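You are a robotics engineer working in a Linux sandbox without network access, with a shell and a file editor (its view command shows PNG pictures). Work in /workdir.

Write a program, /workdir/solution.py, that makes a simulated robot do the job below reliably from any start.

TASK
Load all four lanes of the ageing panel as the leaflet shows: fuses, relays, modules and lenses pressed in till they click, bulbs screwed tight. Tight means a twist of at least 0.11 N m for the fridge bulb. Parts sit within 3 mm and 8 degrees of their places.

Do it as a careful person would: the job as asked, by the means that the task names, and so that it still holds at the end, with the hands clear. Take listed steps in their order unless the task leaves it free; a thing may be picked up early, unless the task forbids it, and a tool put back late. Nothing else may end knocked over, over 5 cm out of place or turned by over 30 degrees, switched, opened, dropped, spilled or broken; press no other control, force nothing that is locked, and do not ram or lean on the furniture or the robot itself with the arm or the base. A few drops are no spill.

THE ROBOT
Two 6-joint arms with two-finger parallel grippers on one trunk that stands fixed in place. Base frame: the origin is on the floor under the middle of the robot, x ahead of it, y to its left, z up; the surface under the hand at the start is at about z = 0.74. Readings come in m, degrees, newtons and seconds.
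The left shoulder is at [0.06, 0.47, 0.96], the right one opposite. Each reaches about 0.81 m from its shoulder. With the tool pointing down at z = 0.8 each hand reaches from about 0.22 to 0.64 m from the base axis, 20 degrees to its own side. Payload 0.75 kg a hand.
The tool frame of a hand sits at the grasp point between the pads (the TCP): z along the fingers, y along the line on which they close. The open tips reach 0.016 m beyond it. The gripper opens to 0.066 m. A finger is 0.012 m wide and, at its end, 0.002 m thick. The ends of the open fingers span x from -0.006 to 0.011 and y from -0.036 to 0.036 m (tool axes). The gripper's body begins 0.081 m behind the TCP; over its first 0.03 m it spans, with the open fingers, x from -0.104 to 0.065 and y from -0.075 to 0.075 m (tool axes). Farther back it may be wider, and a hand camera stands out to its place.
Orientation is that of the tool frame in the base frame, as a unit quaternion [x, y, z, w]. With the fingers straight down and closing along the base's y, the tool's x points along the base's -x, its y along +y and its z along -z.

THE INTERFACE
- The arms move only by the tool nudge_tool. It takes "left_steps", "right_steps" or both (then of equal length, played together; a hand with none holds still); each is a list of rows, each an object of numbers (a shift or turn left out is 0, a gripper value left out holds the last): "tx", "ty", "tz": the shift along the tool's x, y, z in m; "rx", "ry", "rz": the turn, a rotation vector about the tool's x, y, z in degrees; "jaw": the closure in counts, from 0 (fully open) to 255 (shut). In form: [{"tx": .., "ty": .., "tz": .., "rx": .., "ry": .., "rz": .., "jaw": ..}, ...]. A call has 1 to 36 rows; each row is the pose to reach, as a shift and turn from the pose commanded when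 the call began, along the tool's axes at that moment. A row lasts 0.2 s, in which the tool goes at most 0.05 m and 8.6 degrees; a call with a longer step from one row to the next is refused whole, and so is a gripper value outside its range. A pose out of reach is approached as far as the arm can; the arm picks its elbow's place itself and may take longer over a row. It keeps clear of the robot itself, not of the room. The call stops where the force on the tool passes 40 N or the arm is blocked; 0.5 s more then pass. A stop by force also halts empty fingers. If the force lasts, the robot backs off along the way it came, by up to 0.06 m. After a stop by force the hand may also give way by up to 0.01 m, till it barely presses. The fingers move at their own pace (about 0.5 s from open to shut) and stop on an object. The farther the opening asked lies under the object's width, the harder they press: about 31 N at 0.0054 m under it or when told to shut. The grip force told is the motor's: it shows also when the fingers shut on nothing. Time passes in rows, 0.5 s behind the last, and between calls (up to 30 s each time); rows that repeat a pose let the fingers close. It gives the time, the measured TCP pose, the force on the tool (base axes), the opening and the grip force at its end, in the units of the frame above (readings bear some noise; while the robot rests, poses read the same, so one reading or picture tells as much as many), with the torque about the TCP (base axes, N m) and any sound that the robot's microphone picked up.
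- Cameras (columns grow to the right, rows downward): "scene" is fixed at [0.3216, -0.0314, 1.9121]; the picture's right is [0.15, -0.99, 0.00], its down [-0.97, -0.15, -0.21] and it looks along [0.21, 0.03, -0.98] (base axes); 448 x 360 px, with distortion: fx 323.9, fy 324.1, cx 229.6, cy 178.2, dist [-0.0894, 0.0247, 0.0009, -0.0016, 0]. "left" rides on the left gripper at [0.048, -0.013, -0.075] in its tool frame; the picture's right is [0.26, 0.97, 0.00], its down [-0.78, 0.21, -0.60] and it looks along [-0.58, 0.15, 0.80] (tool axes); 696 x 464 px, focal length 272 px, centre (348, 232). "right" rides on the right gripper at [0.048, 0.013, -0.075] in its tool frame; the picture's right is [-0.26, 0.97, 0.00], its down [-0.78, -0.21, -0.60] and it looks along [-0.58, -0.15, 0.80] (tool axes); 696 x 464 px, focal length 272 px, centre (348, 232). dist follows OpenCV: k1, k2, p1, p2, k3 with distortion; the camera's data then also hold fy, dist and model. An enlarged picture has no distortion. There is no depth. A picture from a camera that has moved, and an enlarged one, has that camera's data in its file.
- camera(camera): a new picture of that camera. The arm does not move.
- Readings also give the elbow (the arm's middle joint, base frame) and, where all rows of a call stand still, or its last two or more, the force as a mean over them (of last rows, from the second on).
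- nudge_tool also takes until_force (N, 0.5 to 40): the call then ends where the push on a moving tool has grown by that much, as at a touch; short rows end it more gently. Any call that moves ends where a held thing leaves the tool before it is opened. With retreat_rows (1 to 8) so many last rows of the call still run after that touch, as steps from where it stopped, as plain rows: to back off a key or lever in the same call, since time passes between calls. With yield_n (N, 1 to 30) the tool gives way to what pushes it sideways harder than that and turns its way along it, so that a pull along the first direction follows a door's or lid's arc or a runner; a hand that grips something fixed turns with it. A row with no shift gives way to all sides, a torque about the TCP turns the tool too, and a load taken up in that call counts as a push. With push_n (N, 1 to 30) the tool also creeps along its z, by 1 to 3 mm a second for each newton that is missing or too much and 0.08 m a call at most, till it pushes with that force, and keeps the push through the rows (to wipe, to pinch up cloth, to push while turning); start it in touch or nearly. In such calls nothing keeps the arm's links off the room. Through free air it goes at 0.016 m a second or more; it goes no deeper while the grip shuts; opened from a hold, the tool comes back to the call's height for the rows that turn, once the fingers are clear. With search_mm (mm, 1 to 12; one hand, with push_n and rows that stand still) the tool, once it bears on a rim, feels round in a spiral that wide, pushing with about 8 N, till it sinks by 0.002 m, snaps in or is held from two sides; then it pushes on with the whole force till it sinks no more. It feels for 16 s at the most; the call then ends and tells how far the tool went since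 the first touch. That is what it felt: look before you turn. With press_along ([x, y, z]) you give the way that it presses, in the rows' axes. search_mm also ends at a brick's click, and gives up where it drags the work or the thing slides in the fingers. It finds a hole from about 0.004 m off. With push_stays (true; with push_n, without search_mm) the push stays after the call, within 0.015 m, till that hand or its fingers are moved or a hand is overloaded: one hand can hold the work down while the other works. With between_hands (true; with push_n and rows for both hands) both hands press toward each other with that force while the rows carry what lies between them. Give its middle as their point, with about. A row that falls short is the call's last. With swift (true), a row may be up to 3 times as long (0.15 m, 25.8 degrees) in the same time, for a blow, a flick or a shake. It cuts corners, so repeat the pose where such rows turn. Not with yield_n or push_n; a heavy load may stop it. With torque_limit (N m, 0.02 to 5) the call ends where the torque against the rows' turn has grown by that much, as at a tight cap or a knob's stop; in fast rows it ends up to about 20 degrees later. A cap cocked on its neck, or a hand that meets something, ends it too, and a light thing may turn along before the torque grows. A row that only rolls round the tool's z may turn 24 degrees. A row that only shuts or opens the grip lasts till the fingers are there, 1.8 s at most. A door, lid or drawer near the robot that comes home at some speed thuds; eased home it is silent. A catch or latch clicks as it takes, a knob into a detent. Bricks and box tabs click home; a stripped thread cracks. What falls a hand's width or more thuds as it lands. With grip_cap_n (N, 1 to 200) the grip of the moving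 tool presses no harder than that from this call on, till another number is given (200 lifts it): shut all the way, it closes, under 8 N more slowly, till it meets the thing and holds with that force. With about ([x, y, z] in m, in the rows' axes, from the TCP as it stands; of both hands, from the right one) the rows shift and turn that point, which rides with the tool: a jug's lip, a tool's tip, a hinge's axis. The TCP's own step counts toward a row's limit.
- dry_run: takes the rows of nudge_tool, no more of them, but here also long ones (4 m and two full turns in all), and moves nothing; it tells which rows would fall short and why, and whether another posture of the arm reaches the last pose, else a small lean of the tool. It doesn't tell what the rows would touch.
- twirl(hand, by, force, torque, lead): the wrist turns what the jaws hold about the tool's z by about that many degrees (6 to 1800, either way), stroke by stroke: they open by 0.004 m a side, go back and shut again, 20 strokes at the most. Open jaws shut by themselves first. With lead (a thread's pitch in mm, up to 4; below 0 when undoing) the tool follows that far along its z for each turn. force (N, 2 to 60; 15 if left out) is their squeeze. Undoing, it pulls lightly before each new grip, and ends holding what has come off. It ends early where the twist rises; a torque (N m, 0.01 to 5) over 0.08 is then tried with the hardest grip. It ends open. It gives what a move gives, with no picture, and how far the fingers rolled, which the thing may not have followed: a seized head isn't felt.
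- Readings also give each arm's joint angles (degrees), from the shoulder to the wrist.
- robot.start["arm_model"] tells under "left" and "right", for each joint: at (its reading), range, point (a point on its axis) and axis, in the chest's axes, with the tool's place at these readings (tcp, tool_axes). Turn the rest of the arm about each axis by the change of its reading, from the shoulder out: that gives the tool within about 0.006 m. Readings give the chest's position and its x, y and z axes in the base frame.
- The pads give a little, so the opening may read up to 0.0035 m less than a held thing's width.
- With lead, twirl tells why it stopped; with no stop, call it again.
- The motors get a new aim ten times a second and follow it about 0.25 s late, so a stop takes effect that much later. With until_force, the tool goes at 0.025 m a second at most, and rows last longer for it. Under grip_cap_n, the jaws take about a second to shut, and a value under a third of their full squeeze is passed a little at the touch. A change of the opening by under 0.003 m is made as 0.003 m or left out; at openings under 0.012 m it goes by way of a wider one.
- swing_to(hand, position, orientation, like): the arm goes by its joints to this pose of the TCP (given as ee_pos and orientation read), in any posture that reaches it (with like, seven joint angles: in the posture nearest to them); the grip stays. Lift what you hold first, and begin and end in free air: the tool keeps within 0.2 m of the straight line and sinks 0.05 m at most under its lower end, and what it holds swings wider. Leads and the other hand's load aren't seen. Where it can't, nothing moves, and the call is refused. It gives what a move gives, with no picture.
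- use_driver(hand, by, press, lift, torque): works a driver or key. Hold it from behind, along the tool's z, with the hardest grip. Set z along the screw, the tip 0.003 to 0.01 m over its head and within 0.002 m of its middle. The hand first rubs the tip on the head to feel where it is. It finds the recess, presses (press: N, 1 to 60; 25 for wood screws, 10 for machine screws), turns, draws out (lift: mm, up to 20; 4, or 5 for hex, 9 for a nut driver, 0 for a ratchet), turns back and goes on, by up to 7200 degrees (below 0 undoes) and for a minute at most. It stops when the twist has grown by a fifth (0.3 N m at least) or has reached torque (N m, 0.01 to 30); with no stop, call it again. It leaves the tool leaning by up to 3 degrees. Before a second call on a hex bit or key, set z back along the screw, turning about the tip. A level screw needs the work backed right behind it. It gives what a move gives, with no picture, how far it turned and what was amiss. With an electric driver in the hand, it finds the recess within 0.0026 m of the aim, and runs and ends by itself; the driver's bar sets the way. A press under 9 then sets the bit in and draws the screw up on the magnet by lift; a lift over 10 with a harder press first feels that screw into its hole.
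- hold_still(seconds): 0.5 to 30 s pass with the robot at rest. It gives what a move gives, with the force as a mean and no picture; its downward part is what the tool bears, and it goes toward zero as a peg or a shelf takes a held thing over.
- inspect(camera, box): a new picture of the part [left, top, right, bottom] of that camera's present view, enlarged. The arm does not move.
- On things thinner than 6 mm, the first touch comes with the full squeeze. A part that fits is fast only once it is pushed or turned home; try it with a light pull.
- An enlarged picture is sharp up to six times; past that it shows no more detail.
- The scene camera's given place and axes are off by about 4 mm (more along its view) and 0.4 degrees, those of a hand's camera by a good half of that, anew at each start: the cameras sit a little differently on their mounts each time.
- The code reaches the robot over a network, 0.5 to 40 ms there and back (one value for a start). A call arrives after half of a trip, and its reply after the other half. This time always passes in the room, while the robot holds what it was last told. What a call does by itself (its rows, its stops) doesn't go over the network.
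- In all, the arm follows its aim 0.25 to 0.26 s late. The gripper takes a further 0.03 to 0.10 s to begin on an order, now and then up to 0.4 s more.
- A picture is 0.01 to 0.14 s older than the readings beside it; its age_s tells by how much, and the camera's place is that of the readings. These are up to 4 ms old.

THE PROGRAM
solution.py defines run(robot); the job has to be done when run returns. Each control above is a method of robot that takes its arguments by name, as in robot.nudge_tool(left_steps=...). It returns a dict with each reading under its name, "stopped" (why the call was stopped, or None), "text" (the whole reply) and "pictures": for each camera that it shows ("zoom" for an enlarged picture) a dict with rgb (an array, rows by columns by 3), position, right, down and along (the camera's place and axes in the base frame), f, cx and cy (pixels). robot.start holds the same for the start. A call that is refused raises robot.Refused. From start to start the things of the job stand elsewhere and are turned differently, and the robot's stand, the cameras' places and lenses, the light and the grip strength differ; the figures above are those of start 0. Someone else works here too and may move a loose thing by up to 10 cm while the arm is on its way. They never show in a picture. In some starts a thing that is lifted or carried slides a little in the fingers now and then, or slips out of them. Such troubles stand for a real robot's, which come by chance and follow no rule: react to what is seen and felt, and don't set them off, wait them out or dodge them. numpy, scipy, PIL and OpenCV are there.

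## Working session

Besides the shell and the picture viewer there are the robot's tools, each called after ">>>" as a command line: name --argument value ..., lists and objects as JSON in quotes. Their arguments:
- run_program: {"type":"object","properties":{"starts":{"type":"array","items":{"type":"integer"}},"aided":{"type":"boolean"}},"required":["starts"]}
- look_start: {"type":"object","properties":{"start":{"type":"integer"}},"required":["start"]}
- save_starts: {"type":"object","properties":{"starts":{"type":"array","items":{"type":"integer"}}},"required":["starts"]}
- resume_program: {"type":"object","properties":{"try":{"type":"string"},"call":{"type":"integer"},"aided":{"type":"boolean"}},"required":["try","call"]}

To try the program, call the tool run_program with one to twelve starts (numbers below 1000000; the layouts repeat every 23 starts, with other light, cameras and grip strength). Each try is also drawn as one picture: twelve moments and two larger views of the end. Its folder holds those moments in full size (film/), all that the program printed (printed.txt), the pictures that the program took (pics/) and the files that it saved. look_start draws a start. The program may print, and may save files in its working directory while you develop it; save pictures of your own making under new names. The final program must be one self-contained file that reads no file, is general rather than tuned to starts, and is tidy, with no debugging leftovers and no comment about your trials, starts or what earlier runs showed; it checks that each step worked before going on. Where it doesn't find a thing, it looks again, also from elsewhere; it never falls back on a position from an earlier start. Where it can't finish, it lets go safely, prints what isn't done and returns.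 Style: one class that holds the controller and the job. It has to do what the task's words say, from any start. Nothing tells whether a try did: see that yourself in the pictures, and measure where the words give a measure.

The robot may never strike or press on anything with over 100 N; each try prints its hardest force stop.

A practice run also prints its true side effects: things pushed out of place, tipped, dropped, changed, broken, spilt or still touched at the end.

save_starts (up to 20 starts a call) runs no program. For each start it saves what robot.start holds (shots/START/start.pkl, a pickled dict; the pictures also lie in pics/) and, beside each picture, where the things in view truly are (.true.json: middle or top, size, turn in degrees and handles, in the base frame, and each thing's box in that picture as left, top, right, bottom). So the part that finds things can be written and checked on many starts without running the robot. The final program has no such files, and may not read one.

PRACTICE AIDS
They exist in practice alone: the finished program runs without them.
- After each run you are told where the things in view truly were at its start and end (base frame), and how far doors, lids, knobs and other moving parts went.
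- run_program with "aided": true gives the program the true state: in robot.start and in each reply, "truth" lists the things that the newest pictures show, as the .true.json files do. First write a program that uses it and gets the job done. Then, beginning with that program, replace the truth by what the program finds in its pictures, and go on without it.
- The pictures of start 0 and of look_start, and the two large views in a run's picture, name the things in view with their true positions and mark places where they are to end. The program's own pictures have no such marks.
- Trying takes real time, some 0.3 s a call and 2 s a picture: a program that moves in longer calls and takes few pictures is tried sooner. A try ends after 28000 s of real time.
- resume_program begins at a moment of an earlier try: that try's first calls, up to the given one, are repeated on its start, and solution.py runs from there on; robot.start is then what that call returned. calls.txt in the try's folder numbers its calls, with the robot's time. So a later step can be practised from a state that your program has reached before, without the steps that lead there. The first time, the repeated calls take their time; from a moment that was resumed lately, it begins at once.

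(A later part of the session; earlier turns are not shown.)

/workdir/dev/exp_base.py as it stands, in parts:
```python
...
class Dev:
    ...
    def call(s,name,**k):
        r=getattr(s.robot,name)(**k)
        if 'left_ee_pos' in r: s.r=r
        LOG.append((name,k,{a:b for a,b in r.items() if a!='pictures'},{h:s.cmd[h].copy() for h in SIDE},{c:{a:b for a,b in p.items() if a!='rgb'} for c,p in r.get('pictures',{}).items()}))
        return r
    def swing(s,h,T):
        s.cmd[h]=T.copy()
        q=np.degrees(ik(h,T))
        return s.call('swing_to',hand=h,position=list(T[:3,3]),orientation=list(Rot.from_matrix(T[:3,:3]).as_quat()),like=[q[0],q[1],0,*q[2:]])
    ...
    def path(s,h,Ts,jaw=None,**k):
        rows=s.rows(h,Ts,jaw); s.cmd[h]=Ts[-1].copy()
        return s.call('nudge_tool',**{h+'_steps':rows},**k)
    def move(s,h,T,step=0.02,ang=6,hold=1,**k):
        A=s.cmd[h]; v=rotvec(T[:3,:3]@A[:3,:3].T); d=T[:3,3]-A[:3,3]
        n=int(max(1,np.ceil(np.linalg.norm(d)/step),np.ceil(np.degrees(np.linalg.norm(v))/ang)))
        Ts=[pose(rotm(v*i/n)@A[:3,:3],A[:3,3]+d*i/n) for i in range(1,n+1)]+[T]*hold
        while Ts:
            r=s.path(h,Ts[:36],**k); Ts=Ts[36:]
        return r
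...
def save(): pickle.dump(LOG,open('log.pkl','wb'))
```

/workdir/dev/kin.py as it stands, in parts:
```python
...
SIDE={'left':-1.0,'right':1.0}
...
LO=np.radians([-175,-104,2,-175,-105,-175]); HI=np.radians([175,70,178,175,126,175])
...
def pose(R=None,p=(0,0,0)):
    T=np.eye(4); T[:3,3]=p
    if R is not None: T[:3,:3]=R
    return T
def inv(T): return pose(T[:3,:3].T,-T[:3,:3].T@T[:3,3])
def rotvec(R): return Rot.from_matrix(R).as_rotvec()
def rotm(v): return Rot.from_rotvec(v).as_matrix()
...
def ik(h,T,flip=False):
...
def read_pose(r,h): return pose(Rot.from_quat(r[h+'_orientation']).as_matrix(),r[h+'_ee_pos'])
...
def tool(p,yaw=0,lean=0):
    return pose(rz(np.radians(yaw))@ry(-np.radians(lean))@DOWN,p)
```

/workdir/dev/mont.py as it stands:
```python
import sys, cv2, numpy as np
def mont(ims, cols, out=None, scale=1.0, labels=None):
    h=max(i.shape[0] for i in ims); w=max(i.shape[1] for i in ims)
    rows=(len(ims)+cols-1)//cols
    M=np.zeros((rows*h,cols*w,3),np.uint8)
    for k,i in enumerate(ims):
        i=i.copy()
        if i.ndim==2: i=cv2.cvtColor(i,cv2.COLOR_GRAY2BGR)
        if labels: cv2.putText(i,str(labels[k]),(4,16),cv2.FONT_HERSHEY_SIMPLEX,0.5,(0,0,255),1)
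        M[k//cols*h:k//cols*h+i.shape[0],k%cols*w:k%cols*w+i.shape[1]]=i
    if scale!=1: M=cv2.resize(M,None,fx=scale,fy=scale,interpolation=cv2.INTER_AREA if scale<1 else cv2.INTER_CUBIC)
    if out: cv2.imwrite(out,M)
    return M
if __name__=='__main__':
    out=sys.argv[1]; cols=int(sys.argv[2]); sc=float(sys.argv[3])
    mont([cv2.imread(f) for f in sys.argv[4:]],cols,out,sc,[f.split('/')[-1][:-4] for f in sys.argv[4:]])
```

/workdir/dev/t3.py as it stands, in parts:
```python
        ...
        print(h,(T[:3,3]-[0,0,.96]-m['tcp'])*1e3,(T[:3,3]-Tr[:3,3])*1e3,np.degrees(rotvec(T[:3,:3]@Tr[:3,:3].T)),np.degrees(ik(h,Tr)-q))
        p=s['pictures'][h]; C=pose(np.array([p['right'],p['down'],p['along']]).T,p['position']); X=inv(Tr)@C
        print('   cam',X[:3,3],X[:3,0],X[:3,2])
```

View /workdir/v/a.png

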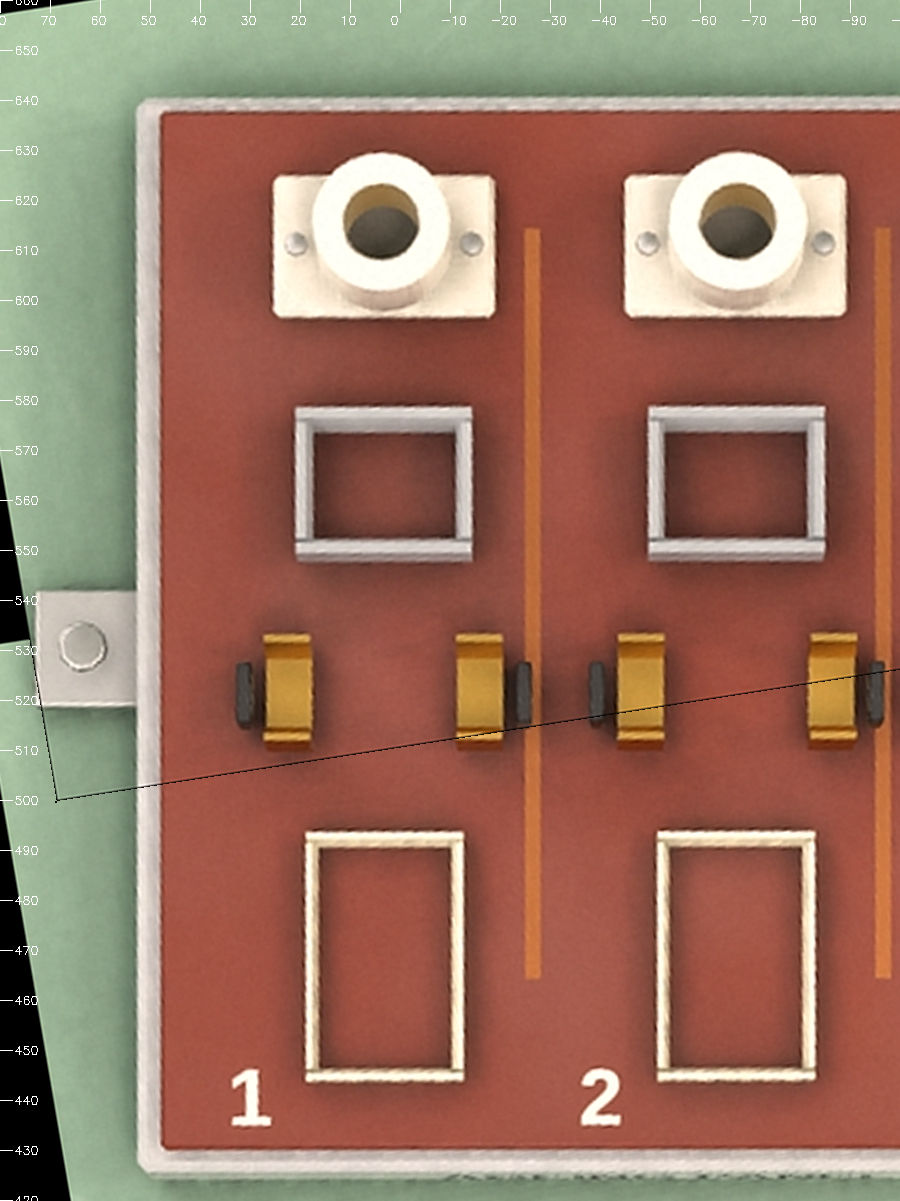

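View /workdir/v/b.png

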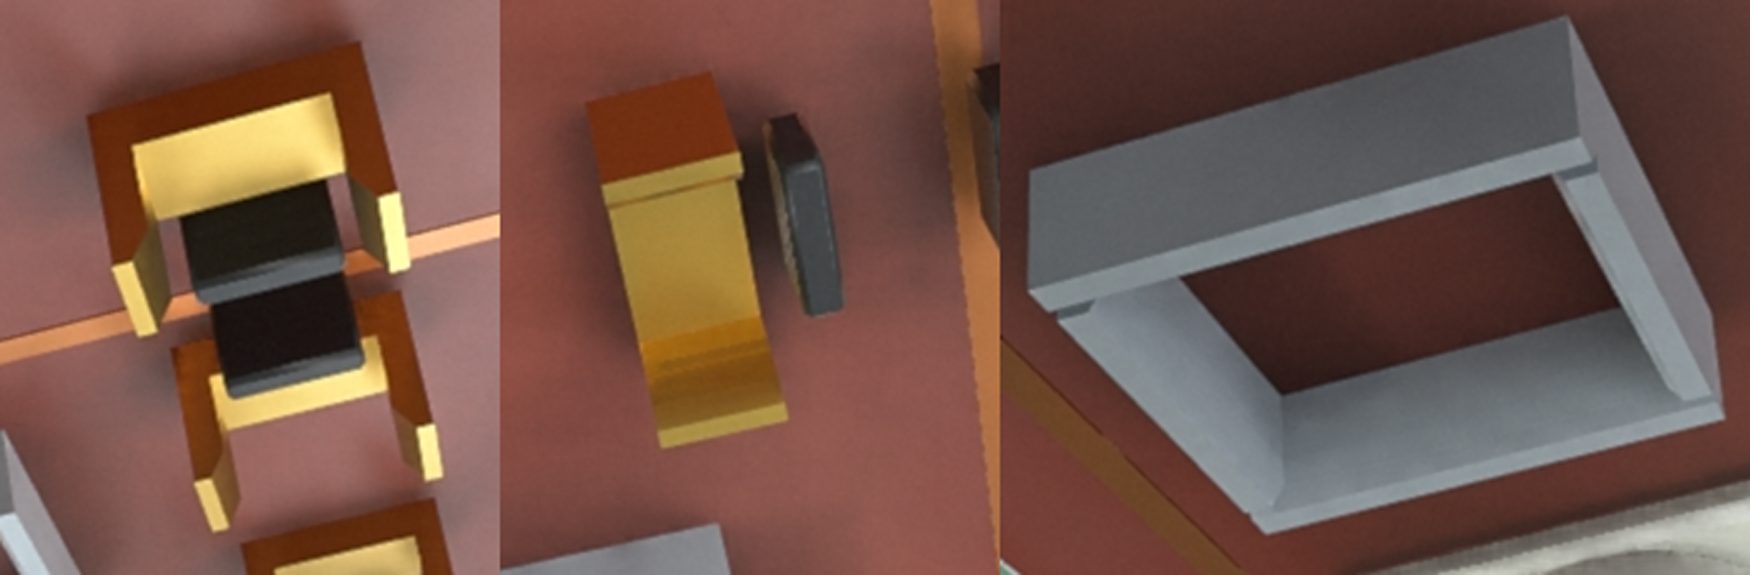

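```bash
cd /workdir; cat > dev/vis.py <<'E'
import numpy as np, cv2
from types import SimpleNamespace as Record
from scipy.spatial import ConvexHull
from kin import *
MM=1e-3
def skew(v): return np.array([[0,-v[2],v[1]],[v[2],0,-v[0]],[-v[1],v[0],0]])
def exp6(d): return pose(rotm(d[3:]),d[:3])
def log6(T): return np.r_[T[:3,3],rotvec(T[:3,:3])]
def adjoint(T):
    R=T[:3,:3]; return np.block([[R,skew(T[:3,3])@R],[np.zeros((3,3)),R]])
def apply(T,P): return np.asarray(P)@T[:3,:3].T+T[:3,3]

def solid(points,top,side=None):
    """A convex body from its corners in mm, with the colours of its top and its sides."""
    V=np.array(points,float)*MM; hull=ConvexHull(V)
    planes,face=np.unique(hull.equations.round(6)+0.0,axis=0,return_inverse=True)
    edges=[(*np.delete(tri,k),face[i],face[j]) for i,tri in enumerate(hull.simplices)
           for k,j in enumerate(hull.neighbors[i]) if i<j and face[i]!=face[j]]
    mid=(V.min(0)+V.max(0))/2; top=np.array(top,float)
    return Record(V=V,planes=planes,edges=np.array(edges),mid=mid,radius=np.linalg.norm(V-mid,axis=1).max(),
                  top=top,side=0.68*top if side is None else np.array(side,float))
def box(x,y,z): return np.array([(a,b,c) for a in x for b in y for c in z],float)
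def span(h): return (-h,h)
def lathe(rings,n=24):
    a=np.arange(n)*2*np.pi/n
    return np.vstack([np.c_[r*np.cos(a),r*np.sin(a),np.full(n,z)] for r,z in rings])
def model(solids):
    a,b,pa,pb,own=[],[],[],[],[]
    for i,s in enumerate(solids):
        e=s.edges; a.append(s.V[e[:,0]]); b.append(s.V[e[:,1]]); pa.append(s.planes[e[:,2]]); pb.append(s.planes[e[:,3]])
        own.append(np.c_[np.full(len(e),i),e[:,:2]])
    pa,pb=np.vstack(pa),np.vstack(pb)
    return Record(solids=solids,a=np.vstack(a),b=np.vstack(b),pa=pa,pb=pb,own=np.vstack(own),sharp=(pa[:,:3]*pb[:,:3]).sum(1)<0.8,
                  mid=np.array([s.mid for s in solids]),radius=np.array([s.radius for s in solids]))

TABLE=np.array([135.,180,150])
def cast(rays,scene,up):
    """Depth and colour along camera rays (z = 1) through [(model, pose in the camera)]."""
    depth=np.full(len(rays),np.inf); colour=np.tile(TABLE,(len(rays),1))
    unit=rays/np.linalg.norm(rays,axis=1)[:,None]
    for m,T in scene:
        R=T[:3,:3]; eye=-R.T@T[:3,3]; C=apply(T,m.mid); dist2=(C*C).sum(1)
        bound=np.where(dist2>m.radius**2,np.sqrt(np.abs(dist2-m.radius**2)),-np.inf)
        near=(C@unit.T)>bound[:,None]
        for i in np.flatnonzero(near.any(1)):
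            s=m.solids[i]; k=np.flatnonzero(near[i]); N=s.planes[:,:3]@R.T
            slope=rays[k]@N.T; slope[np.abs(slope)<1e-12]=1e-12
            t=-(s.planes[:,:3]@eye+s.planes[:,3])/slope
            enter=np.where(slope<0,t,-np.inf); face=enter.argmax(1); enter=enter.max(1)
            hit=(enter<np.where(slope>0,t,np.inf).min(1))&(enter>0)&(enter<depth[k])
            depth[k[hit]]=enter[hit]
            colour[k[hit]]=s.side+np.clip(N[face[hit]]@up,0,1)[:,None]*(s.top-s.side)
    return depth,colour
TONE=np.array([[.2,.2,.2],[.7,-.7,0],[.4,.4,-.8]])
def tone(rgb): return (np.log(rgb+12.0)@TONE.T).astype(np.float32)
def project(view,P): return P[...,:2]/np.maximum(P[...,2:],1e-3)*view.f+view.centre
def rays_of(view,uv): return np.c_[(uv-view.centre)/view.f,np.ones(len(uv))]
def make_view(p):
    rgb=np.asarray(p['rgb'],np.float32)
    T=pose(np.array([p['right'],p['down'],p['along']]).T,p['position']); T[:3,:3]=Rot.from_matrix(T[:3,:3]).as_matrix()
    return Record(rgb=rgb,f=p['f'],centre=np.array([p['cx'],p['cy']])-0.5,T=T,size=np.array(rgb.shape[1::-1]))
def lookup(image,uv):
    flat=uv.reshape(-1,uv.shape[-2],2).astype(np.float32)
    return cv2.remap(image,flat,None,cv2.INTER_LINEAR,borderMode=cv2.BORDER_REPLICATE).reshape(*uv.shape[:-1],-1)
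def outline(view,m,T,others=(),spacing=6.0,gap=1.3,most=900):
    """Points on the visible edges of a model, with the step of colour expected across each."""
    eye=np.r_[inv(T)[:3,3],1]; fa,fb=m.pa@eye>0,m.pb@eye>0
    e=np.flatnonzero((fa!=fb)|(fa&m.sharp)); A,B=apply(T,m.a[e]),apply(T,m.b[e])
    mid=np.maximum((A[:,2]+B[:,2])/2,0.05)
    length=np.where(np.minimum(A[:,2],B[:,2])>0.02,np.linalg.norm(project(view,A)-project(view,B),axis=1),np.linalg.norm(A-B,axis=1)/mid*view.f)
    ends=np.cumsum(np.minimum(length,3000)); at=np.arange(spacing/2,ends[-1],spacing); k=np.searchsorted(ends,at)
    t=1-(ends[k]-at)/np.minimum(length[k],3000)
    P=A[k]+t[:,None]*(B-A)[k]; uv=project(view,P)
    keep=np.flatnonzero((P[:,2]>0.02)&((uv>3)&(uv<view.size-4)).all(1))
    keep=keep[::1+len(keep)//(4*most)]
    k,t,P,uv=k[keep],t[keep],P[keep],uv[keep]
    along=project(view,P+1e-3*(B-A)[k])-uv; along/=np.linalg.norm(along,axis=1)[:,None]+1e-12
    normal=along[:,::-1]*[1,-1]; scene=[(m,T),*others]
    depth,colour=cast(rays_of(view,np.vstack([uv,uv+gap*normal,uv-gap*normal])),scene,view.T[2,:3])
    _,plus,minus=colour.reshape(3,-1,3); step=tone(plus)-tone(minus); size=np.linalg.norm(step,axis=1)
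    keep=np.flatnonzero((depth[:len(P)]>P[:,2]-1.5e-4)&(size>0.13))
    if len(keep)>most: keep=keep[np.linspace(0,len(keep)-1,most).astype(int)]
    return Record(P=apply(inv(T),P[keep]),uv=uv[keep],normal=normal[keep],step=step[keep]/size[keep,None],size=size[keep],
                  raw=(plus-minus)[keep],own=m.own[e[k[keep]]],t=t[keep])
def agreement(seen,o):
    """How well steps of colour in the picture agree with the expected ones, from 0 to 1."""
    along=np.maximum((seen*o.step).sum(-1),0); cos=along/(np.linalg.norm(seen,axis=-1)+1e-6)
    return cos*cos*along/(along+0.05+0.15*o.size)
def edge_marks(view,o,reach,count=4):
    """For each point of an outline the likeliest offsets of its edge along the normal, and their weights."""
    d=np.arange(-reach-2,reach+3.0); tangent=o.normal[:,::-1]*[1,-1]
    line=o.uv+d[:,None,None]*o.normal
    rgb=sum(lookup(view.rgb,line+k*tangent) for k in (-1.2,0,1.2))/3
    slope=rgb[2:]-rgb[:-2]; logs=tone(rgb); weight=agreement(logs[4:]-logs[:-4],o)
    g=np.linalg.norm(slope,axis=-1); lo,mid,hi=g[:-2],g[1:-1],g[2:]
    weight=weight*((mid>lo)&(mid>=hi))*np.clip(mid/(0.03*rgb[2:-2].mean(-1)+2)-1,0,1)
    at=d[2:-2,None]+0.5*(lo-hi)/np.minimum(lo-2*mid+hi,-1e-6)
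    best=np.argsort(-weight,axis=0)[:count]
    return np.take_along_axis(at,best,0).T,np.take_along_axis(weight,best,0).T
def edge_jacobian(view,o,T):
    P=apply(T,o.P); n=np.c_[o.normal,-(o.normal*P[:,:2]).sum(1)/P[:,2]]*view.f/P[:,2:]
    return np.c_[n,np.cross(P,n)]
def search(view,m,T0,B,others=(),blurs=(5,3,1.8),tries=1500):
    """The pose within the prior whose outline agrees best with the blurred picture."""
    rng=np.random.default_rng(0); n=B.shape[1]; mean=np.zeros(n); Z=rng.normal(size=(tries,n))*1.2; Z[0]=0
    for blur in blurs:
        T=exp6(B@mean)@T0; o=outline(view,m,T,others,spacing=4,gap=max(1.3,blur/2),most=260)
        if len(o.P)<10: break
        image=tone(cv2.GaussianBlur(view.rgb,(0,0),blur)); P=apply(T0,o.P).astype(np.float32)
        for _ in range(3):
            D=Z@B.T; uv=project(view,P@Rot.from_rotvec(D[:,3:]).as_matrix().transpose(0,2,1).astype(np.float32)+D[:,None,:3].astype(np.float32))
            score=agreement(lookup(image,uv+blur*o.normal)-lookup(image,uv-blur*o.normal),o).mean(1)-0.002*(Z*Z).sum(1)
            elite=Z[np.argsort(-score)[:24]]; mean=elite[0]
            pick=lambda: elite[rng.integers(24,size=400)]
            J=edge_jacobian(view,o,T)@B; spread=np.linalg.cholesky(np.linalg.inv(J.T@J/len(J)/(0.5*blur)**2+6*np.eye(n)))
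            Z=np.vstack([elite,elite[(24*rng.random(400)**2).astype(int)]+0.4*(pick()-pick())*rng.random((400,1))+rng.normal(size=(400,n))@spread.T/np.sqrt(n/2)])
    return mean
def fit(view,m,T0,B,others=(),z=None,reaches=(8,4,3)):
    """Lays a model on a picture. The pose is exp(B z) T0 in the camera's frame, with z of unit spread."""
    n=B.shape[1]; z=np.zeros(n) if z is None else z
    for reach in reaches:
        T=exp6(B@z)@T0; o=outline(view,m,T,others,spacing=3)
        if len(o.P)<12: return Record(T=T0,z=0*z,share=0.0,count=0,info=np.zeros((6,6)),o=o)
        at,weight=edge_marks(view,o,reach); J6=edge_jacobian(view,o,T); J=J6@B; dz=np.zeros(n); worth=min(1.0,60/len(J))
        for width in np.geomspace(reach/2,max(0.6,reach/6),8):
            r=at-(J@dz)[:,None]; w=weight*np.exp(-0.5*(r/width)**2); w/=w.sum(1,keepdims=True)+0.15
            W=w.sum(1); gain=worth/(0.6*width)**2
            dz=np.linalg.solve(gain*J.T@(J*W[:,None])+np.eye(n),gain*J.T@(w*at).sum(1)-z)
        z=z+dz
    r=at-(J@dz)[:,None]; hit=(weight*(np.abs(r)<1.2)).max(1)>0.25
    o.hit=hit; o.at=(w*at).sum(1)/(W+1e-9); o.W=W
    return Record(T=exp6(B@z)@T0,z=z,share=hit.mean(),count=int(hit.sum()),info=gain*J6.T@(J6*W[:,None]),o=o)
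def spread_at(T,shift,turn):
    """A prior of so many mm and degrees along and about the axes of frame T."""
    s=np.r_[np.broadcast_to(shift,3)*MM,np.radians(np.broadcast_to(turn,3))]
    return (adjoint(T)*s)[:,s>0]
def draw(view,res,scale=1):
    im=np.clip(view.rgb[...,::-1],0,255).astype(np.uint8).copy()
    if scale!=1: im=cv2.resize(im,None,fx=scale,fy=scale,interpolation=cv2.INTER_CUBIC)
    for r in res:
        uv=(project(view,apply(r.T,r.o.P))+0.5)*scale-0.5
        for p,h in zip(uv,getattr(r.o,'hit',np.zeros(len(uv)))):
            cv2.circle(im,(int(p[0]*16),int(p[1]*16)),14,(255,255,0) if h else (255,0,255),-1,cv2.LINE_AA,4)
    return im
def load_view(f):
    import json
    p=json.load(open(f[:-4]+'.json')); p['rgb']=cv2.imread(f)[...,::-1]; return make_view(p)
E
cat > dev/pm.py <<'E'
from vis import *
PP=dict(bx=104,by=150,tx=107,ty=153,tz=-2,th=-20,ox=0,oy=0,lampx=76,px=14,py=22,pz=4,sr=13.5,sz=21,hr=7.3,
 relx=28.5,rx=14.5,ry=17.5,rw=3,rz=10,rt=1.6,rc=3,fx=-13.5,cy0=14.5,cy1=24,cx=10.3,cw=3,cz=15,cb=4,ct=1.6,cc=4,ey0=26.3,ey1=29.3,ex=6,ez=12,
 mx=-65.5,mX=24.7,mY=15.7,mw=2.4,mz=4,mt=1.2,mc=2,ty0=-31,ty1=-28,tx0=-69.5,tx1=80.5)
def wall(out,thick,height,top,cham,half,axis,sign):
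    prof=[(out,0),(out,height),(out-top,height),(out-thick,height-cham),(out-thick,0)]
    P=np.array([(sign*a,b,z) for a,z in prof for b in half])
    return P if axis==0 else P[:,[1,0,2]]
def panel_points(p):
    p=Record(**p); S=[]
    RED=(160,72,62); WH=(240,236,226); GR=(185,190,200); GOLD=(205,160,60); BR=(125,55,18)
    S.append((box(span(p.bx),span(p.by),(-3,0))+[p.ox,p.oy,0],RED))
    S.append((box(span(p.tx),span(p.ty),(p.th,p.tz))+[p.ox,p.oy,0],(200,200,205)))
    for y in (105,35,-35,-105):
        S.append((box(span(p.px),span(p.py),(0,p.pz))+[p.lampx,y,0],WH))
        S.append((lathe([(p.sr,1),(p.sr,p.sz)])+[p.lampx,y,0],(252,250,246),(178,170,162)))
        S.append((lathe([(p.hr,p.sz-1),(p.hr,p.sz+0.02)])+[p.lampx,y,0],(85,62,22),(85,62,22)))
        S.append((box((p.tx0,p.tx1),(p.ty0,p.ty1),(-1,0.05))+[0,y,0],(200,115,60),(200,115,60)))
        for s in (1,-1):
            S.append((wall(p.rx,p.rw,p.rz,p.rt,p.rc,span(p.ry),0,s)+[p.relx,y,0],GR))
            S.append((wall(p.ry,p.rw,p.rz,p.rt,p.rc,span(p.rx-p.rw),1,s)+[p.relx,y,0],GR))
            S.append((wall(p.mX,p.mw,p.mz,p.mt,p.mc,span(p.mY),0,s)+[p.mx,y,0],(250,245,228),(195,180,155)))
            S.append((wall(p.mY,p.mw,p.mz,p.mt,p.mc,span(p.mX-p.mw),1,s)+[p.mx,y,0],(250,245,228),(195,180,155)))
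            S.append((box(span(p.ex),(s*p.ey0,s*p.ey1),(0,p.ez))+[p.fx,y,0],(68,68,72),(35,30,30)))
            S.append((box(span(p.cx-p.cw),(s*p.cy0,s*p.cy1),(0,p.cb))+[p.fx,y,0],GOLD,BR))
            for t in (1,-1):
                S.append((wall(p.cx,p.cw,p.cz,p.ct,p.cc,(s*p.cy0,s*p.cy1),0,t)+[p.fx,y,0],GOLD,BR))
    return S
def panel_model(p): return model([solid(*s) for s in panel_points(p)])
E
cat > dev/t5.py <<'E'
import sys; sys.path.insert(0,'dev')
from pm import *; from mont import mont
t=time.time(); M=panel_model(PP); print(time.time()-t)
d='runs/007_start0/pics/'; P0=pose(None,[0.5338,-0.102,0.762]); ims=[]
for f in ['003_zoom','011_right','018_right','025_right','032_right','000_right']:
    v=load_view(d+f+'.png'); T0=inv(v.T)@P0
    B=spread_at(T0,2,0.2) if 'zoom' in f else spread_at(pose(None,[0,0,0.09]),5,3)
    t=time.time(); z=search(v,M,T0,B); t1=time.time(); r=fit(v,M,T0,B,z=z); print(f,z,r.z,r.share,r.count,t1-t,time.time()-t1)
    ims.append(draw(v,[r]))
mont(ims,3,'v/a.png')
E
python3 dev/t5.py
```

```text
0.025750398635864258
003_zoom [-0.2195  0.0197  0.6932  0.1637  0.1643  0.1722] [-0.2189 -0.1267  0.9202 -0.1997 -0.8171  0.5288] 0.8611111111111112 775 0.17018818855285645 0.03957986831665039
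011_right [ 0.4187  0.2823 -0.9954 -0.412  -0.1476 -0.1753] [ 0.4907  0.3594 -0.9852 -0.2738 -0.2338 -0.2053] 0.5844444444444444 526 0.18768811225891113 0.04388236999511719
018_right [ 1.2693  0.4719 -1.1606 -0.4758  0.3103  0.0954] [ 1.3567  0.5682 -1.0601 -0.2729  0.2654  0.0741] 0.6677777777777778 601 0.17780208587646484 0.04114127159118652
025_right [ 0.2704  0.7672  0.4012  0.3178 -0.1021 -0.0969] [ 0.1648  0.6758  0.461   0.2549  0.0048 -0.0504] 0.5811111111111111 523 0.18607807159423828 0.0518951416015625
032_right [ 1.6288  0.486  -0.4737 -0.2632  0.1906 -0.2613] [ 1.6651  0.3846 -0.2898 -0.0476  0.1743 -0.1542] 0.51 459 0.17889904975891113 0.05791759490966797
000_right [ 0.3869  0.9993 -0.3979 -0.4106 -0.211   0.2653] [ 0.0508  1.3085 -1.1792 -0.3139 -0.1553  0.2453] 0.7177777777777777 646 0.19208574295043945 0.04443717002868652
```

View /workdir/v/a.png

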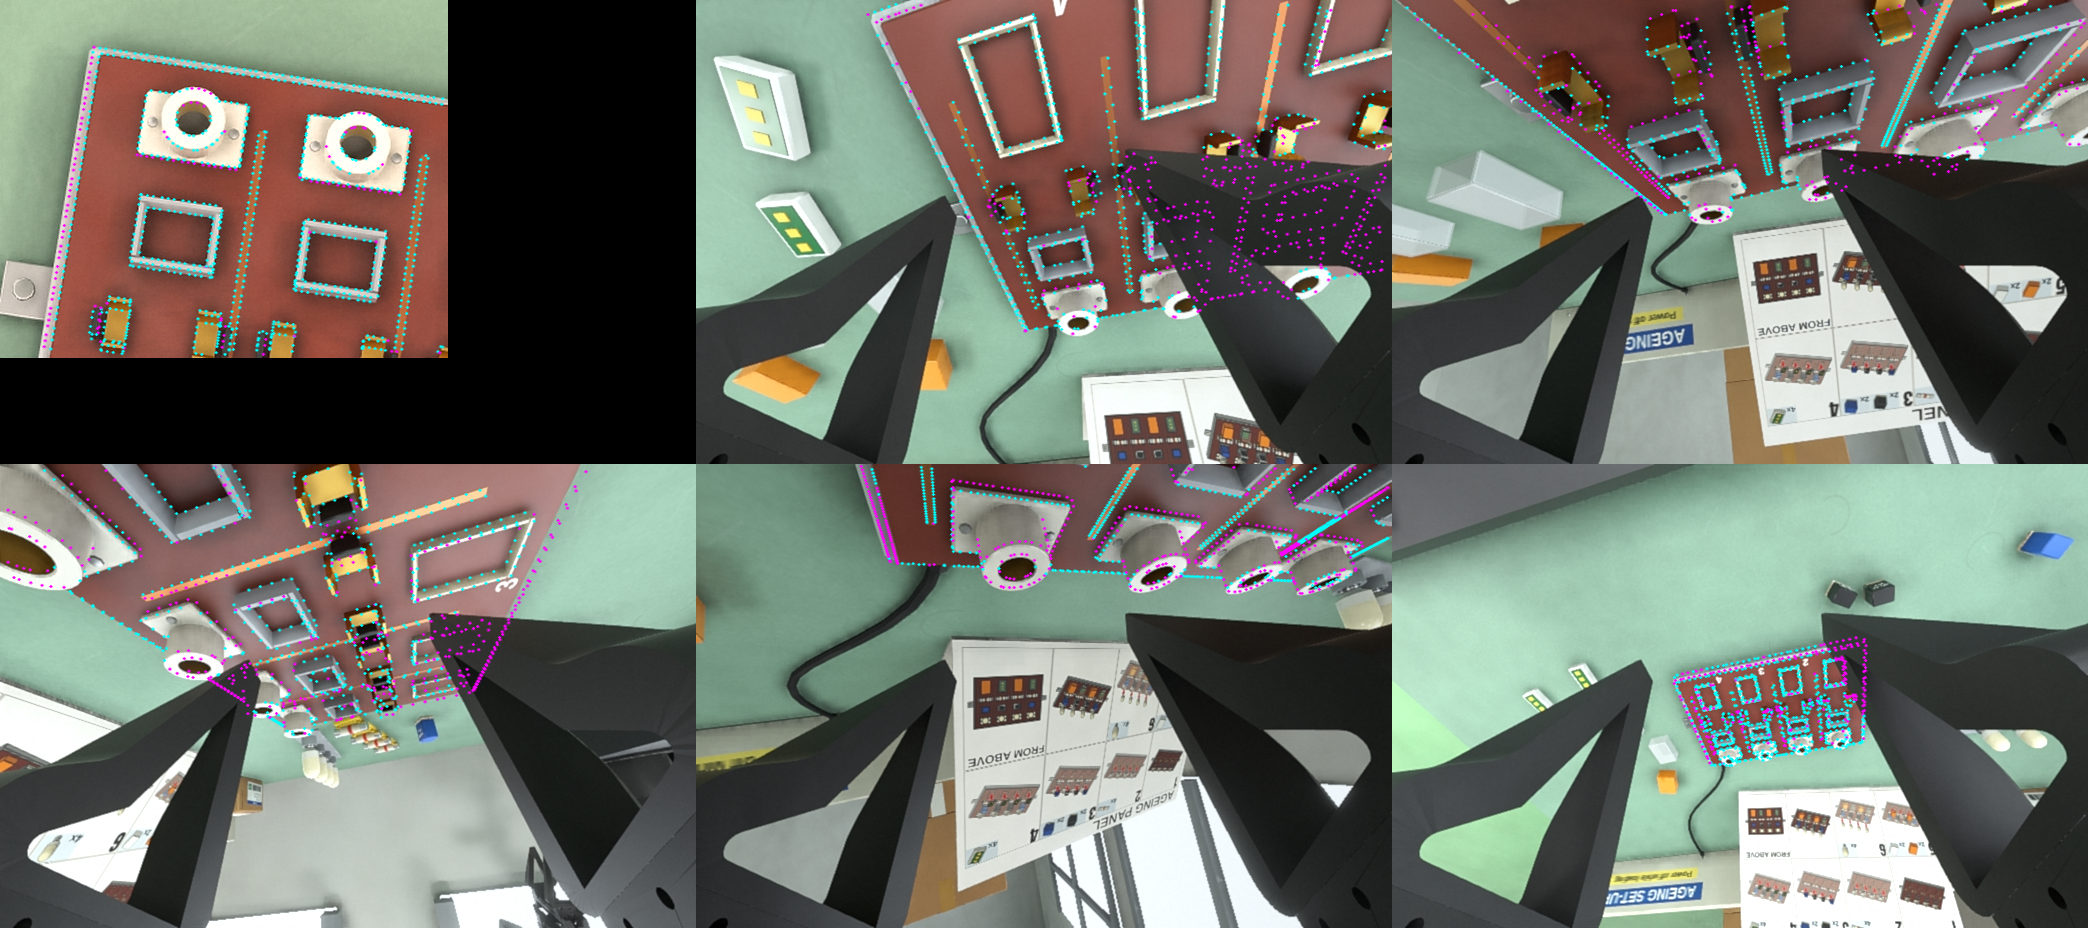

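```bash
cd /workdir; cat > dev/e3.py <<'E'
def run(robot):
    d=Dev(robot); rng=np.random.default_rng(int(robot.start['left_ee_pos'][0]*1e4))
    park={'left':tool([0.3,0.45,1.0]),'right':tool([0.3,-0.45,1.0])}
    for h in park: d.swing(h,park[h])
    p=robot.start['pictures']['scene']
    R=np.array([p['right'],p['down'],p['along']])
    for P,hh in (([0.535,-0.1,0.76],0.2),([0.6,0.22,0.76],0.2),([0.43,0.18,0.76],0.22),([0.55,-0.42,0.76],0.25)):
        c=R@(np.array(P)-p['position']); u,v=c[:2]/c[2]*p['f']+[p['cx'],p['cy']]; w=hh/c[2]*p['f']
        d.call('inspect',camera='scene',box=[int(max(0,u-w)),int(max(0,v-w*.8)),int(min(448,u+w)),int(min(360,v+w*.8))])
    corners=np.array([(x,y,z) for x in(-0.104,0.065) for y in(-0.075,0.075) for z in(-0.081,-0.13)])
    for h in ('right','left'):
        n=0
        while n<(26 if h=='right' else 20):
            T=tool([rng.uniform(0.36,0.62),rng.uniform(-0.33,0.05) if h=='right' else rng.uniform(-0.08,0.15),rng.uniform(0.825,0.92)],SIDE[h]*rng.uniform(-30,100),rng.uniform(0,55))
            q=ik(h,T)
            if q is None or q[2]<np.radians(25) or (q<LO+.1).any() or (q>HI-.1).any() or q[4]<0.25: continue
            if (corners@T[:3,:3].T+T[:3,3])[:,2].min()<0.83: continue
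            cam=T[:3,3]+T[:3,:3]@[0.048,0,-0.075]; a=T[:3,:3]@[-0.4,0,0.92]
            if a[2]>-0.25: continue
            hit=cam+a*(0.76-cam[2])/a[2]
            if abs(hit[0]-0.535)>0.13 or abs(hit[1]+0.1)>0.17: continue
            up=lambda T: pose(T[:3,:3],[T[0,3],T[1,3],max(T[2,3]+0.03,0.9)])
            if ik(h,up(T)) is None: continue
            try: d.swing(h,up(T))
            except robot.Refused as e: print('ref',e); d.cmd[h]=read_pose(d.r,h); continue
            d.move(h,T,hold=2); d.call('camera',camera=h); n+=1
            if n%3==0:
                d.move(h,pose(T[:3,:3],T[:3,3]+[0,0,0.025]),hold=2); d.call('camera',camera=h)
            d.move(h,up(T),hold=0)
        d.swing(h,park[h])
    d.swing('right',tool([0.42,-0.05,0.95],90,0))
    for yaw in (90,0,-90):
        d.swing('right',tool([0.42,-0.12,0.98],yaw,0))
        T=tool([0.42,0.13,1.03],-90,45)
        d.swing('left',T); d.call('camera',camera='left'); d.call('inspect',camera='left',box=[174,116,522,348])
    save()
E
cat dev/kin.py dev/exp_base.py dev/e3.py > solution.py
```

```text
(no output)
```

>>> run_program --starts '[0,5,10]'

```text
start 0: the program ran to its end; ended at 233 s after 233 calls; force stops 0; side effects: none; picture: runs/008_start0/film.png
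truly, at the start (base frame, m): banded fuse middle [0.544, 0.303, 0.753], turned 12.0 degrees; banded fuse middle [0.556, 0.247, 0.753], turned 12.0 degrees; banded fuse middle [0.567, 0.192, 0.753], turned 12.0 degrees; banded fuse middle [0.579, 0.133, 0.753], turned 12.0 degrees; blue relay middle [0.349, 0.263, 0.758], turned -117.0 degrees; black relay middle [0.361, 0.069, 0.758], turned -86.0 degrees; black relay middle [0.352, 0.02, 0.758], turned -123.0 degrees; blue relay middle [0.471, 0.199, 0.758], turned -109.0 degrees; chip module middle [0.446, -0.334, 0.746], turned -121.0 degrees; chip module middle [0.511, -0.371, 0.746], turned -100.0 degrees; chip module middle [0.393, -0.405, 0.746], turned -88.0 degrees; chip module middle [0.421, -0.515, 0.746], turned -80.0 degrees; clear lens middle [0.584, -0.338, 0.751], turned -86.0 degrees; orange lens middle [0.683, -0.37, 0.751], turned -106.0 degrees; clear lens middle [0.587, -0.444, 0.751], turned -91.0 degrees; orange lens middle [0.662, -0.528, 0.751], turned -76.0 degrees
truly, at the end (base frame, m): banded fuse middle [0.556, 0.247, 0.753], turned 12.0 degrees; banded fuse middle [0.567, 0.192, 0.753], turned 12.0 degrees; banded fuse middle [0.579, 0.133, 0.753], turned 12.0 degrees; blue relay middle [0.349, 0.263, 0.758], turned -117.0 degrees; black relay middle [0.361, 0.069, 0.758], turned -86.0 degrees; black relay middle [0.352, 0.02, 0.758], turned -123.0 degrees; blue relay middle [0.471, 0.199, 0.758], turned -109.0 degrees; chip module middle [0.446, -0.334, 0.746], turned -121.0 degrees; chip module middle [0.511, -0.371, 0.746], turned -100.0 degrees; chip module middle [0.393, -0.405, 0.746], turned -88.0 degrees; chip module middle [0.421, -0.515, 0.746], turned -80.0 degrees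; clear lens middle [0.584, -0.338, 0.751], turned -86.0 degrees; orange lens middle [0.683, -0.37, 0.751], turned -106.0 degrees; clear lens middle [0.587, -0.444, 0.751], turned -91.0 degrees; orange lens middle [0.662, -0.528, 0.751], turned -76.0 degrees; fridge bulb middle [0.667, 0.33, 0.776], turned -95.0 degrees

start 5: the program ran to its end; ended at 227 s after 233 calls; force stops 0; side effects: none; picture: runs/008_start5/film.png
truly, at the start (base frame, m): banded fuse middle [0.571, 0.308, 0.753], turned -3.0 degrees; banded fuse middle [0.568, 0.25, 0.753], turned -3.0 degrees; banded fuse middle [0.565, 0.195, 0.753], turned -3.0 degrees; banded fuse middle [0.562, 0.135, 0.753], turned -3.0 degrees; blue relay middle [0.447, 0.3, 0.758], turned -97.0 degrees; black relay middle [0.396, 0.142, 0.758], turned -109.0 degrees; black relay middle [0.441, 0.099, 0.758], turned -98.0 degrees; blue relay middle [0.369, 0.202, 0.758], turned -95.0 degrees; chip module middle [0.429, -0.309, 0.746], turned -55.0 degrees; chip module middle [0.375, -0.391, 0.746], turned -115.0 degrees; chip module middle [0.475, -0.455, 0.746], turned -54.0 degrees; chip module middle [0.47, -0.389, 0.746], turned -55.0 degrees; clear lens middle [0.658, -0.335, 0.751], turned -76.0 degrees; orange lens middle [0.692, -0.431, 0.751], turned -113.0 degrees; clear lens middle [0.557, -0.381, 0.751], turned -92.0 degrees; orange lens middle [0.527, -0.521, 0.751], turned -107.0 degrees
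truly, at the end (base frame, m): banded fuse middle [0.571, 0.308, 0.753], turned -3.0 degrees; banded fuse middle [0.568, 0.25, 0.753], turned -3.0 degrees; banded fuse middle [0.565, 0.195, 0.753], turned -3.0 degrees; banded fuse middle [0.562, 0.135, 0.753], turned -3.0 degrees; blue relay middle [0.447, 0.3, 0.758], turned -97.0 degrees; black relay middle [0.396, 0.142, 0.758], turned -109.0 degrees; blue relay middle [0.369, 0.202, 0.758], turned -95.0 degrees; chip module middle [0.429, -0.309, 0.746], turned -55.0 degrees; chip module middle [0.375, -0.391, 0.746], turned -115.0 degrees; chip module middle [0.475, -0.455, 0.746], turned -54.0 degrees; chip module middle [0.47, -0.389, 0.746], turned -55.0 degrees; clear lens middle [0.658, -0.335, 0.751], turned -76.0 degrees; orange lens middle [0.692, -0.431, 0.751], turned -113.0 degrees; clear lens middle [0.557, -0.381, 0.751], turned -92.0 degrees; orange lens middle [0.527, -0.521, 0.751], turned -107.0 degrees; fridge bulb middle [0.659, 0.27, 0.776], turned -97.0 degrees

start 10: the program ran to its end; ended at 221 s after 233 calls; force stops 0; side effects: none; picture: runs/008_start10/film.png
truly, at the start (base frame, m): banded fuse middle [0.545, 0.341, 0.753], turned 1.0 degrees; banded fuse middle [0.546, 0.283, 0.753], turned 1.0 degrees; banded fuse middle [0.548, 0.227, 0.753], turned 1.0 degrees; banded fuse middle [0.549, 0.167, 0.753], turned 1.0 degrees; blue relay middle [0.403, 0.244, 0.758], turned -71.0 degrees; black relay middle [0.371, 0.06, 0.758], turned -77.0 degrees; black relay middle [0.36, 0.111, 0.758], turned -65.0 degrees; blue relay middle [0.464, 0.273, 0.758], turned -88.0 degrees; chip module middle [0.437, -0.319, 0.746], turned -106.0 degrees;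 chip module middle [0.528, -0.318, 0.746], turned -79.0 degrees; chip module middle [0.438, -0.404, 0.746], turned -86.0 degrees; chip module middle [0.518, -0.42, 0.746], turned -90.0 degrees; clear lens middle [0.671, -0.343, 0.751], turned -66.0 degrees; orange lens middle [0.647, -0.454, 0.751], turned -83.0 degrees; clear lens middle [0.589, -0.381, 0.751], turned -90.0 degrees; orange lens middle [0.5, -0.544, 0.751], turned -106.0 degrees
truly, at the end (base frame, m): banded fuse middle [0.545, 0.341, 0.753], turned 1.0 degrees; banded fuse middle [0.546, 0.283, 0.753], turned 1.0 degrees; banded fuse middle [0.548, 0.227, 0.753], turned 1.0 degrees; banded fuse middle [0.549, 0.167, 0.753], turned 1.0 degrees; blue relay middle [0.403, 0.244, 0.758], turned -71.0 degrees; black relay middle [0.302, 0.061, 0.758], turned -74.0 degrees; black relay middle [0.36, 0.111, 0.758], turned -65.0 degrees; chip module middle [0.437, -0.319, 0.746], turned -106.0 degrees; chip module middle [0.528, -0.318, 0.746], turned -79.0 degrees; chip module middle [0.438, -0.404, 0.746], turned -86.0 degrees; chip module middle [0.518, -0.42, 0.746], turned -90.0 degrees; clear lens middle [0.671, -0.343, 0.751], turned -66.0 degrees; orange lens middle [0.647, -0.454, 0.751], turned -83.0 degrees; clear lens middle [0.589, -0.381, 0.751], turned -90.0 degrees; orange lens middle [0.5, -0.544, 0.751], turned -106.0 degrees; fridge bulb middle [0.645, 0.239, 0.776], turned -79.0 degrees
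```

```bash
cd /workdir; cat > dev/ba.py <<'E'
import sys; sys.path.insert(0,'dev')
from pm import *; from mont import mont
import glob,os
def pics_of(run):
    L=pickle.load(open(f'{run}/log.pkl','rb')); fs=sorted(glob.glob(f'{run}/pics/*.png'))[3:]
    out=[]; last=None; k=0
    for name,kw,r,cmd,ps in L:
        if 'left_ee_pos' in r: last=r
        if ps: out.append((kw['camera'],name,fs[k],last,cmd)); k+=1
    assert k==len(fs)
    return out
def dark_mask(v): return None
if __name__=='__main__':
    p=dict(PP); M=panel_model(p); V=[]
    for run in ('runs/008_start0','runs/008_start5','runs/008_start10'):
        ps=pics_of(run); v=load_view(ps[0][2]); P0=pose(None,[0.535,-0.1,0.762]); T0=inv(v.T)@P0
        B=spread_at(T0,(10,10,1),(0.1,0.1,0.5)); r=fit(v,M,T0,B,z=search(v,M,T0,B)); P0=v.T@r.T; print(run,r.share,log6(P0))
        for cam,name,f,rd,cmd in ps[4:-6]:
            v=load_view(f); T0=inv(v.T)@P0; B=spread_at(pose(None,[0,0,0.09]),6,3)
            r=fit(v,M,T0,B,z=search(v,M,T0,B))
            V.append(Record(run=run,cam=cam,f=f,rd=rd,cmd=cmd,T=r.T,share=r.share,P0=P0))
        print(np.round([x.share for x in V if x.run==run],2))
    pickle.dump(V,open('dev/views.pkl','wb'))
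E
python3 dev/ba.py; python3 dev/mont.py v/a.png 3 0.9 $(ls runs/008_start0/pics/*.png | tail -6)
```

```text
runs/008_start0 0.8488888888888889 [ 0.5338 -0.1022  0.7627 -0.0004  0.0001  0.0018]
[0.57 0.42 0.49 0.48 0.62 0.65 0.48 0.51 0.37 0.59 0.6  0.57 0.52 0.53 0.55 0.56 0.61 0.5  0.45 0.48 0.38 0.42 0.45 0.46 0.41 0.7  0.57 0.56 0.64 0.71 0.58 0.61 0.53 0.45 0.66 0.61 0.44 0.42 0.58
 0.44 0.31 0.33 0.59 0.48 0.52 0.53 0.43 0.43 0.57 0.57 0.53 0.28 0.65 0.71 0.45 0.39 0.46 0.49 0.37 0.32]
runs/008_start5 0.8722222222222222 [ 0.5483 -0.1019  0.7647 -0.0012 -0.0013 -0.0024]
[0.54 0.64 0.73 0.74 0.68 0.54 0.53 0.58 0.7  0.28 0.34 0.35 0.57 0.62 0.15 0.44 0.53 0.56 0.43 0.44 0.81 0.38 0.46 0.5  0.65 0.68 0.65 0.65 0.62 0.59 0.64 0.63 0.81 0.52 0.61 0.57 0.42 0.43 0.45
 0.37 0.28 0.29 0.61 0.57 0.61 0.62 0.63 0.44 0.47 0.47 0.42 0.36 0.77 0.8  0.4  0.61 0.58 0.58 0.51 0.52]
runs/008_start10 0.4444444444444444 [ 0.5353 -0.0982  0.7619 -0.001  -0.0003  0.0063]
[0.74 0.76 0.74 0.73 0.67 0.77 0.58 0.58 0.68 0.69 0.54 0.55 0.53 0.43 0.6  0.61 0.42 0.6  0.62 0.61 0.54 0.77 0.81 0.78 0.27 0.37 0.6  0.6  0.64 0.36 0.54 0.59 0.73 0.66 0.52 0.67 0.58 0.61 0.65
 0.62 0.58 0.58 0.47 0.46 0.6  0.59 0.6  0.57 0.51 0.48 0.51 0.48 0.56 0.57 0.59 0.5  0.68 0.68 0.63 0.6 ]
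```

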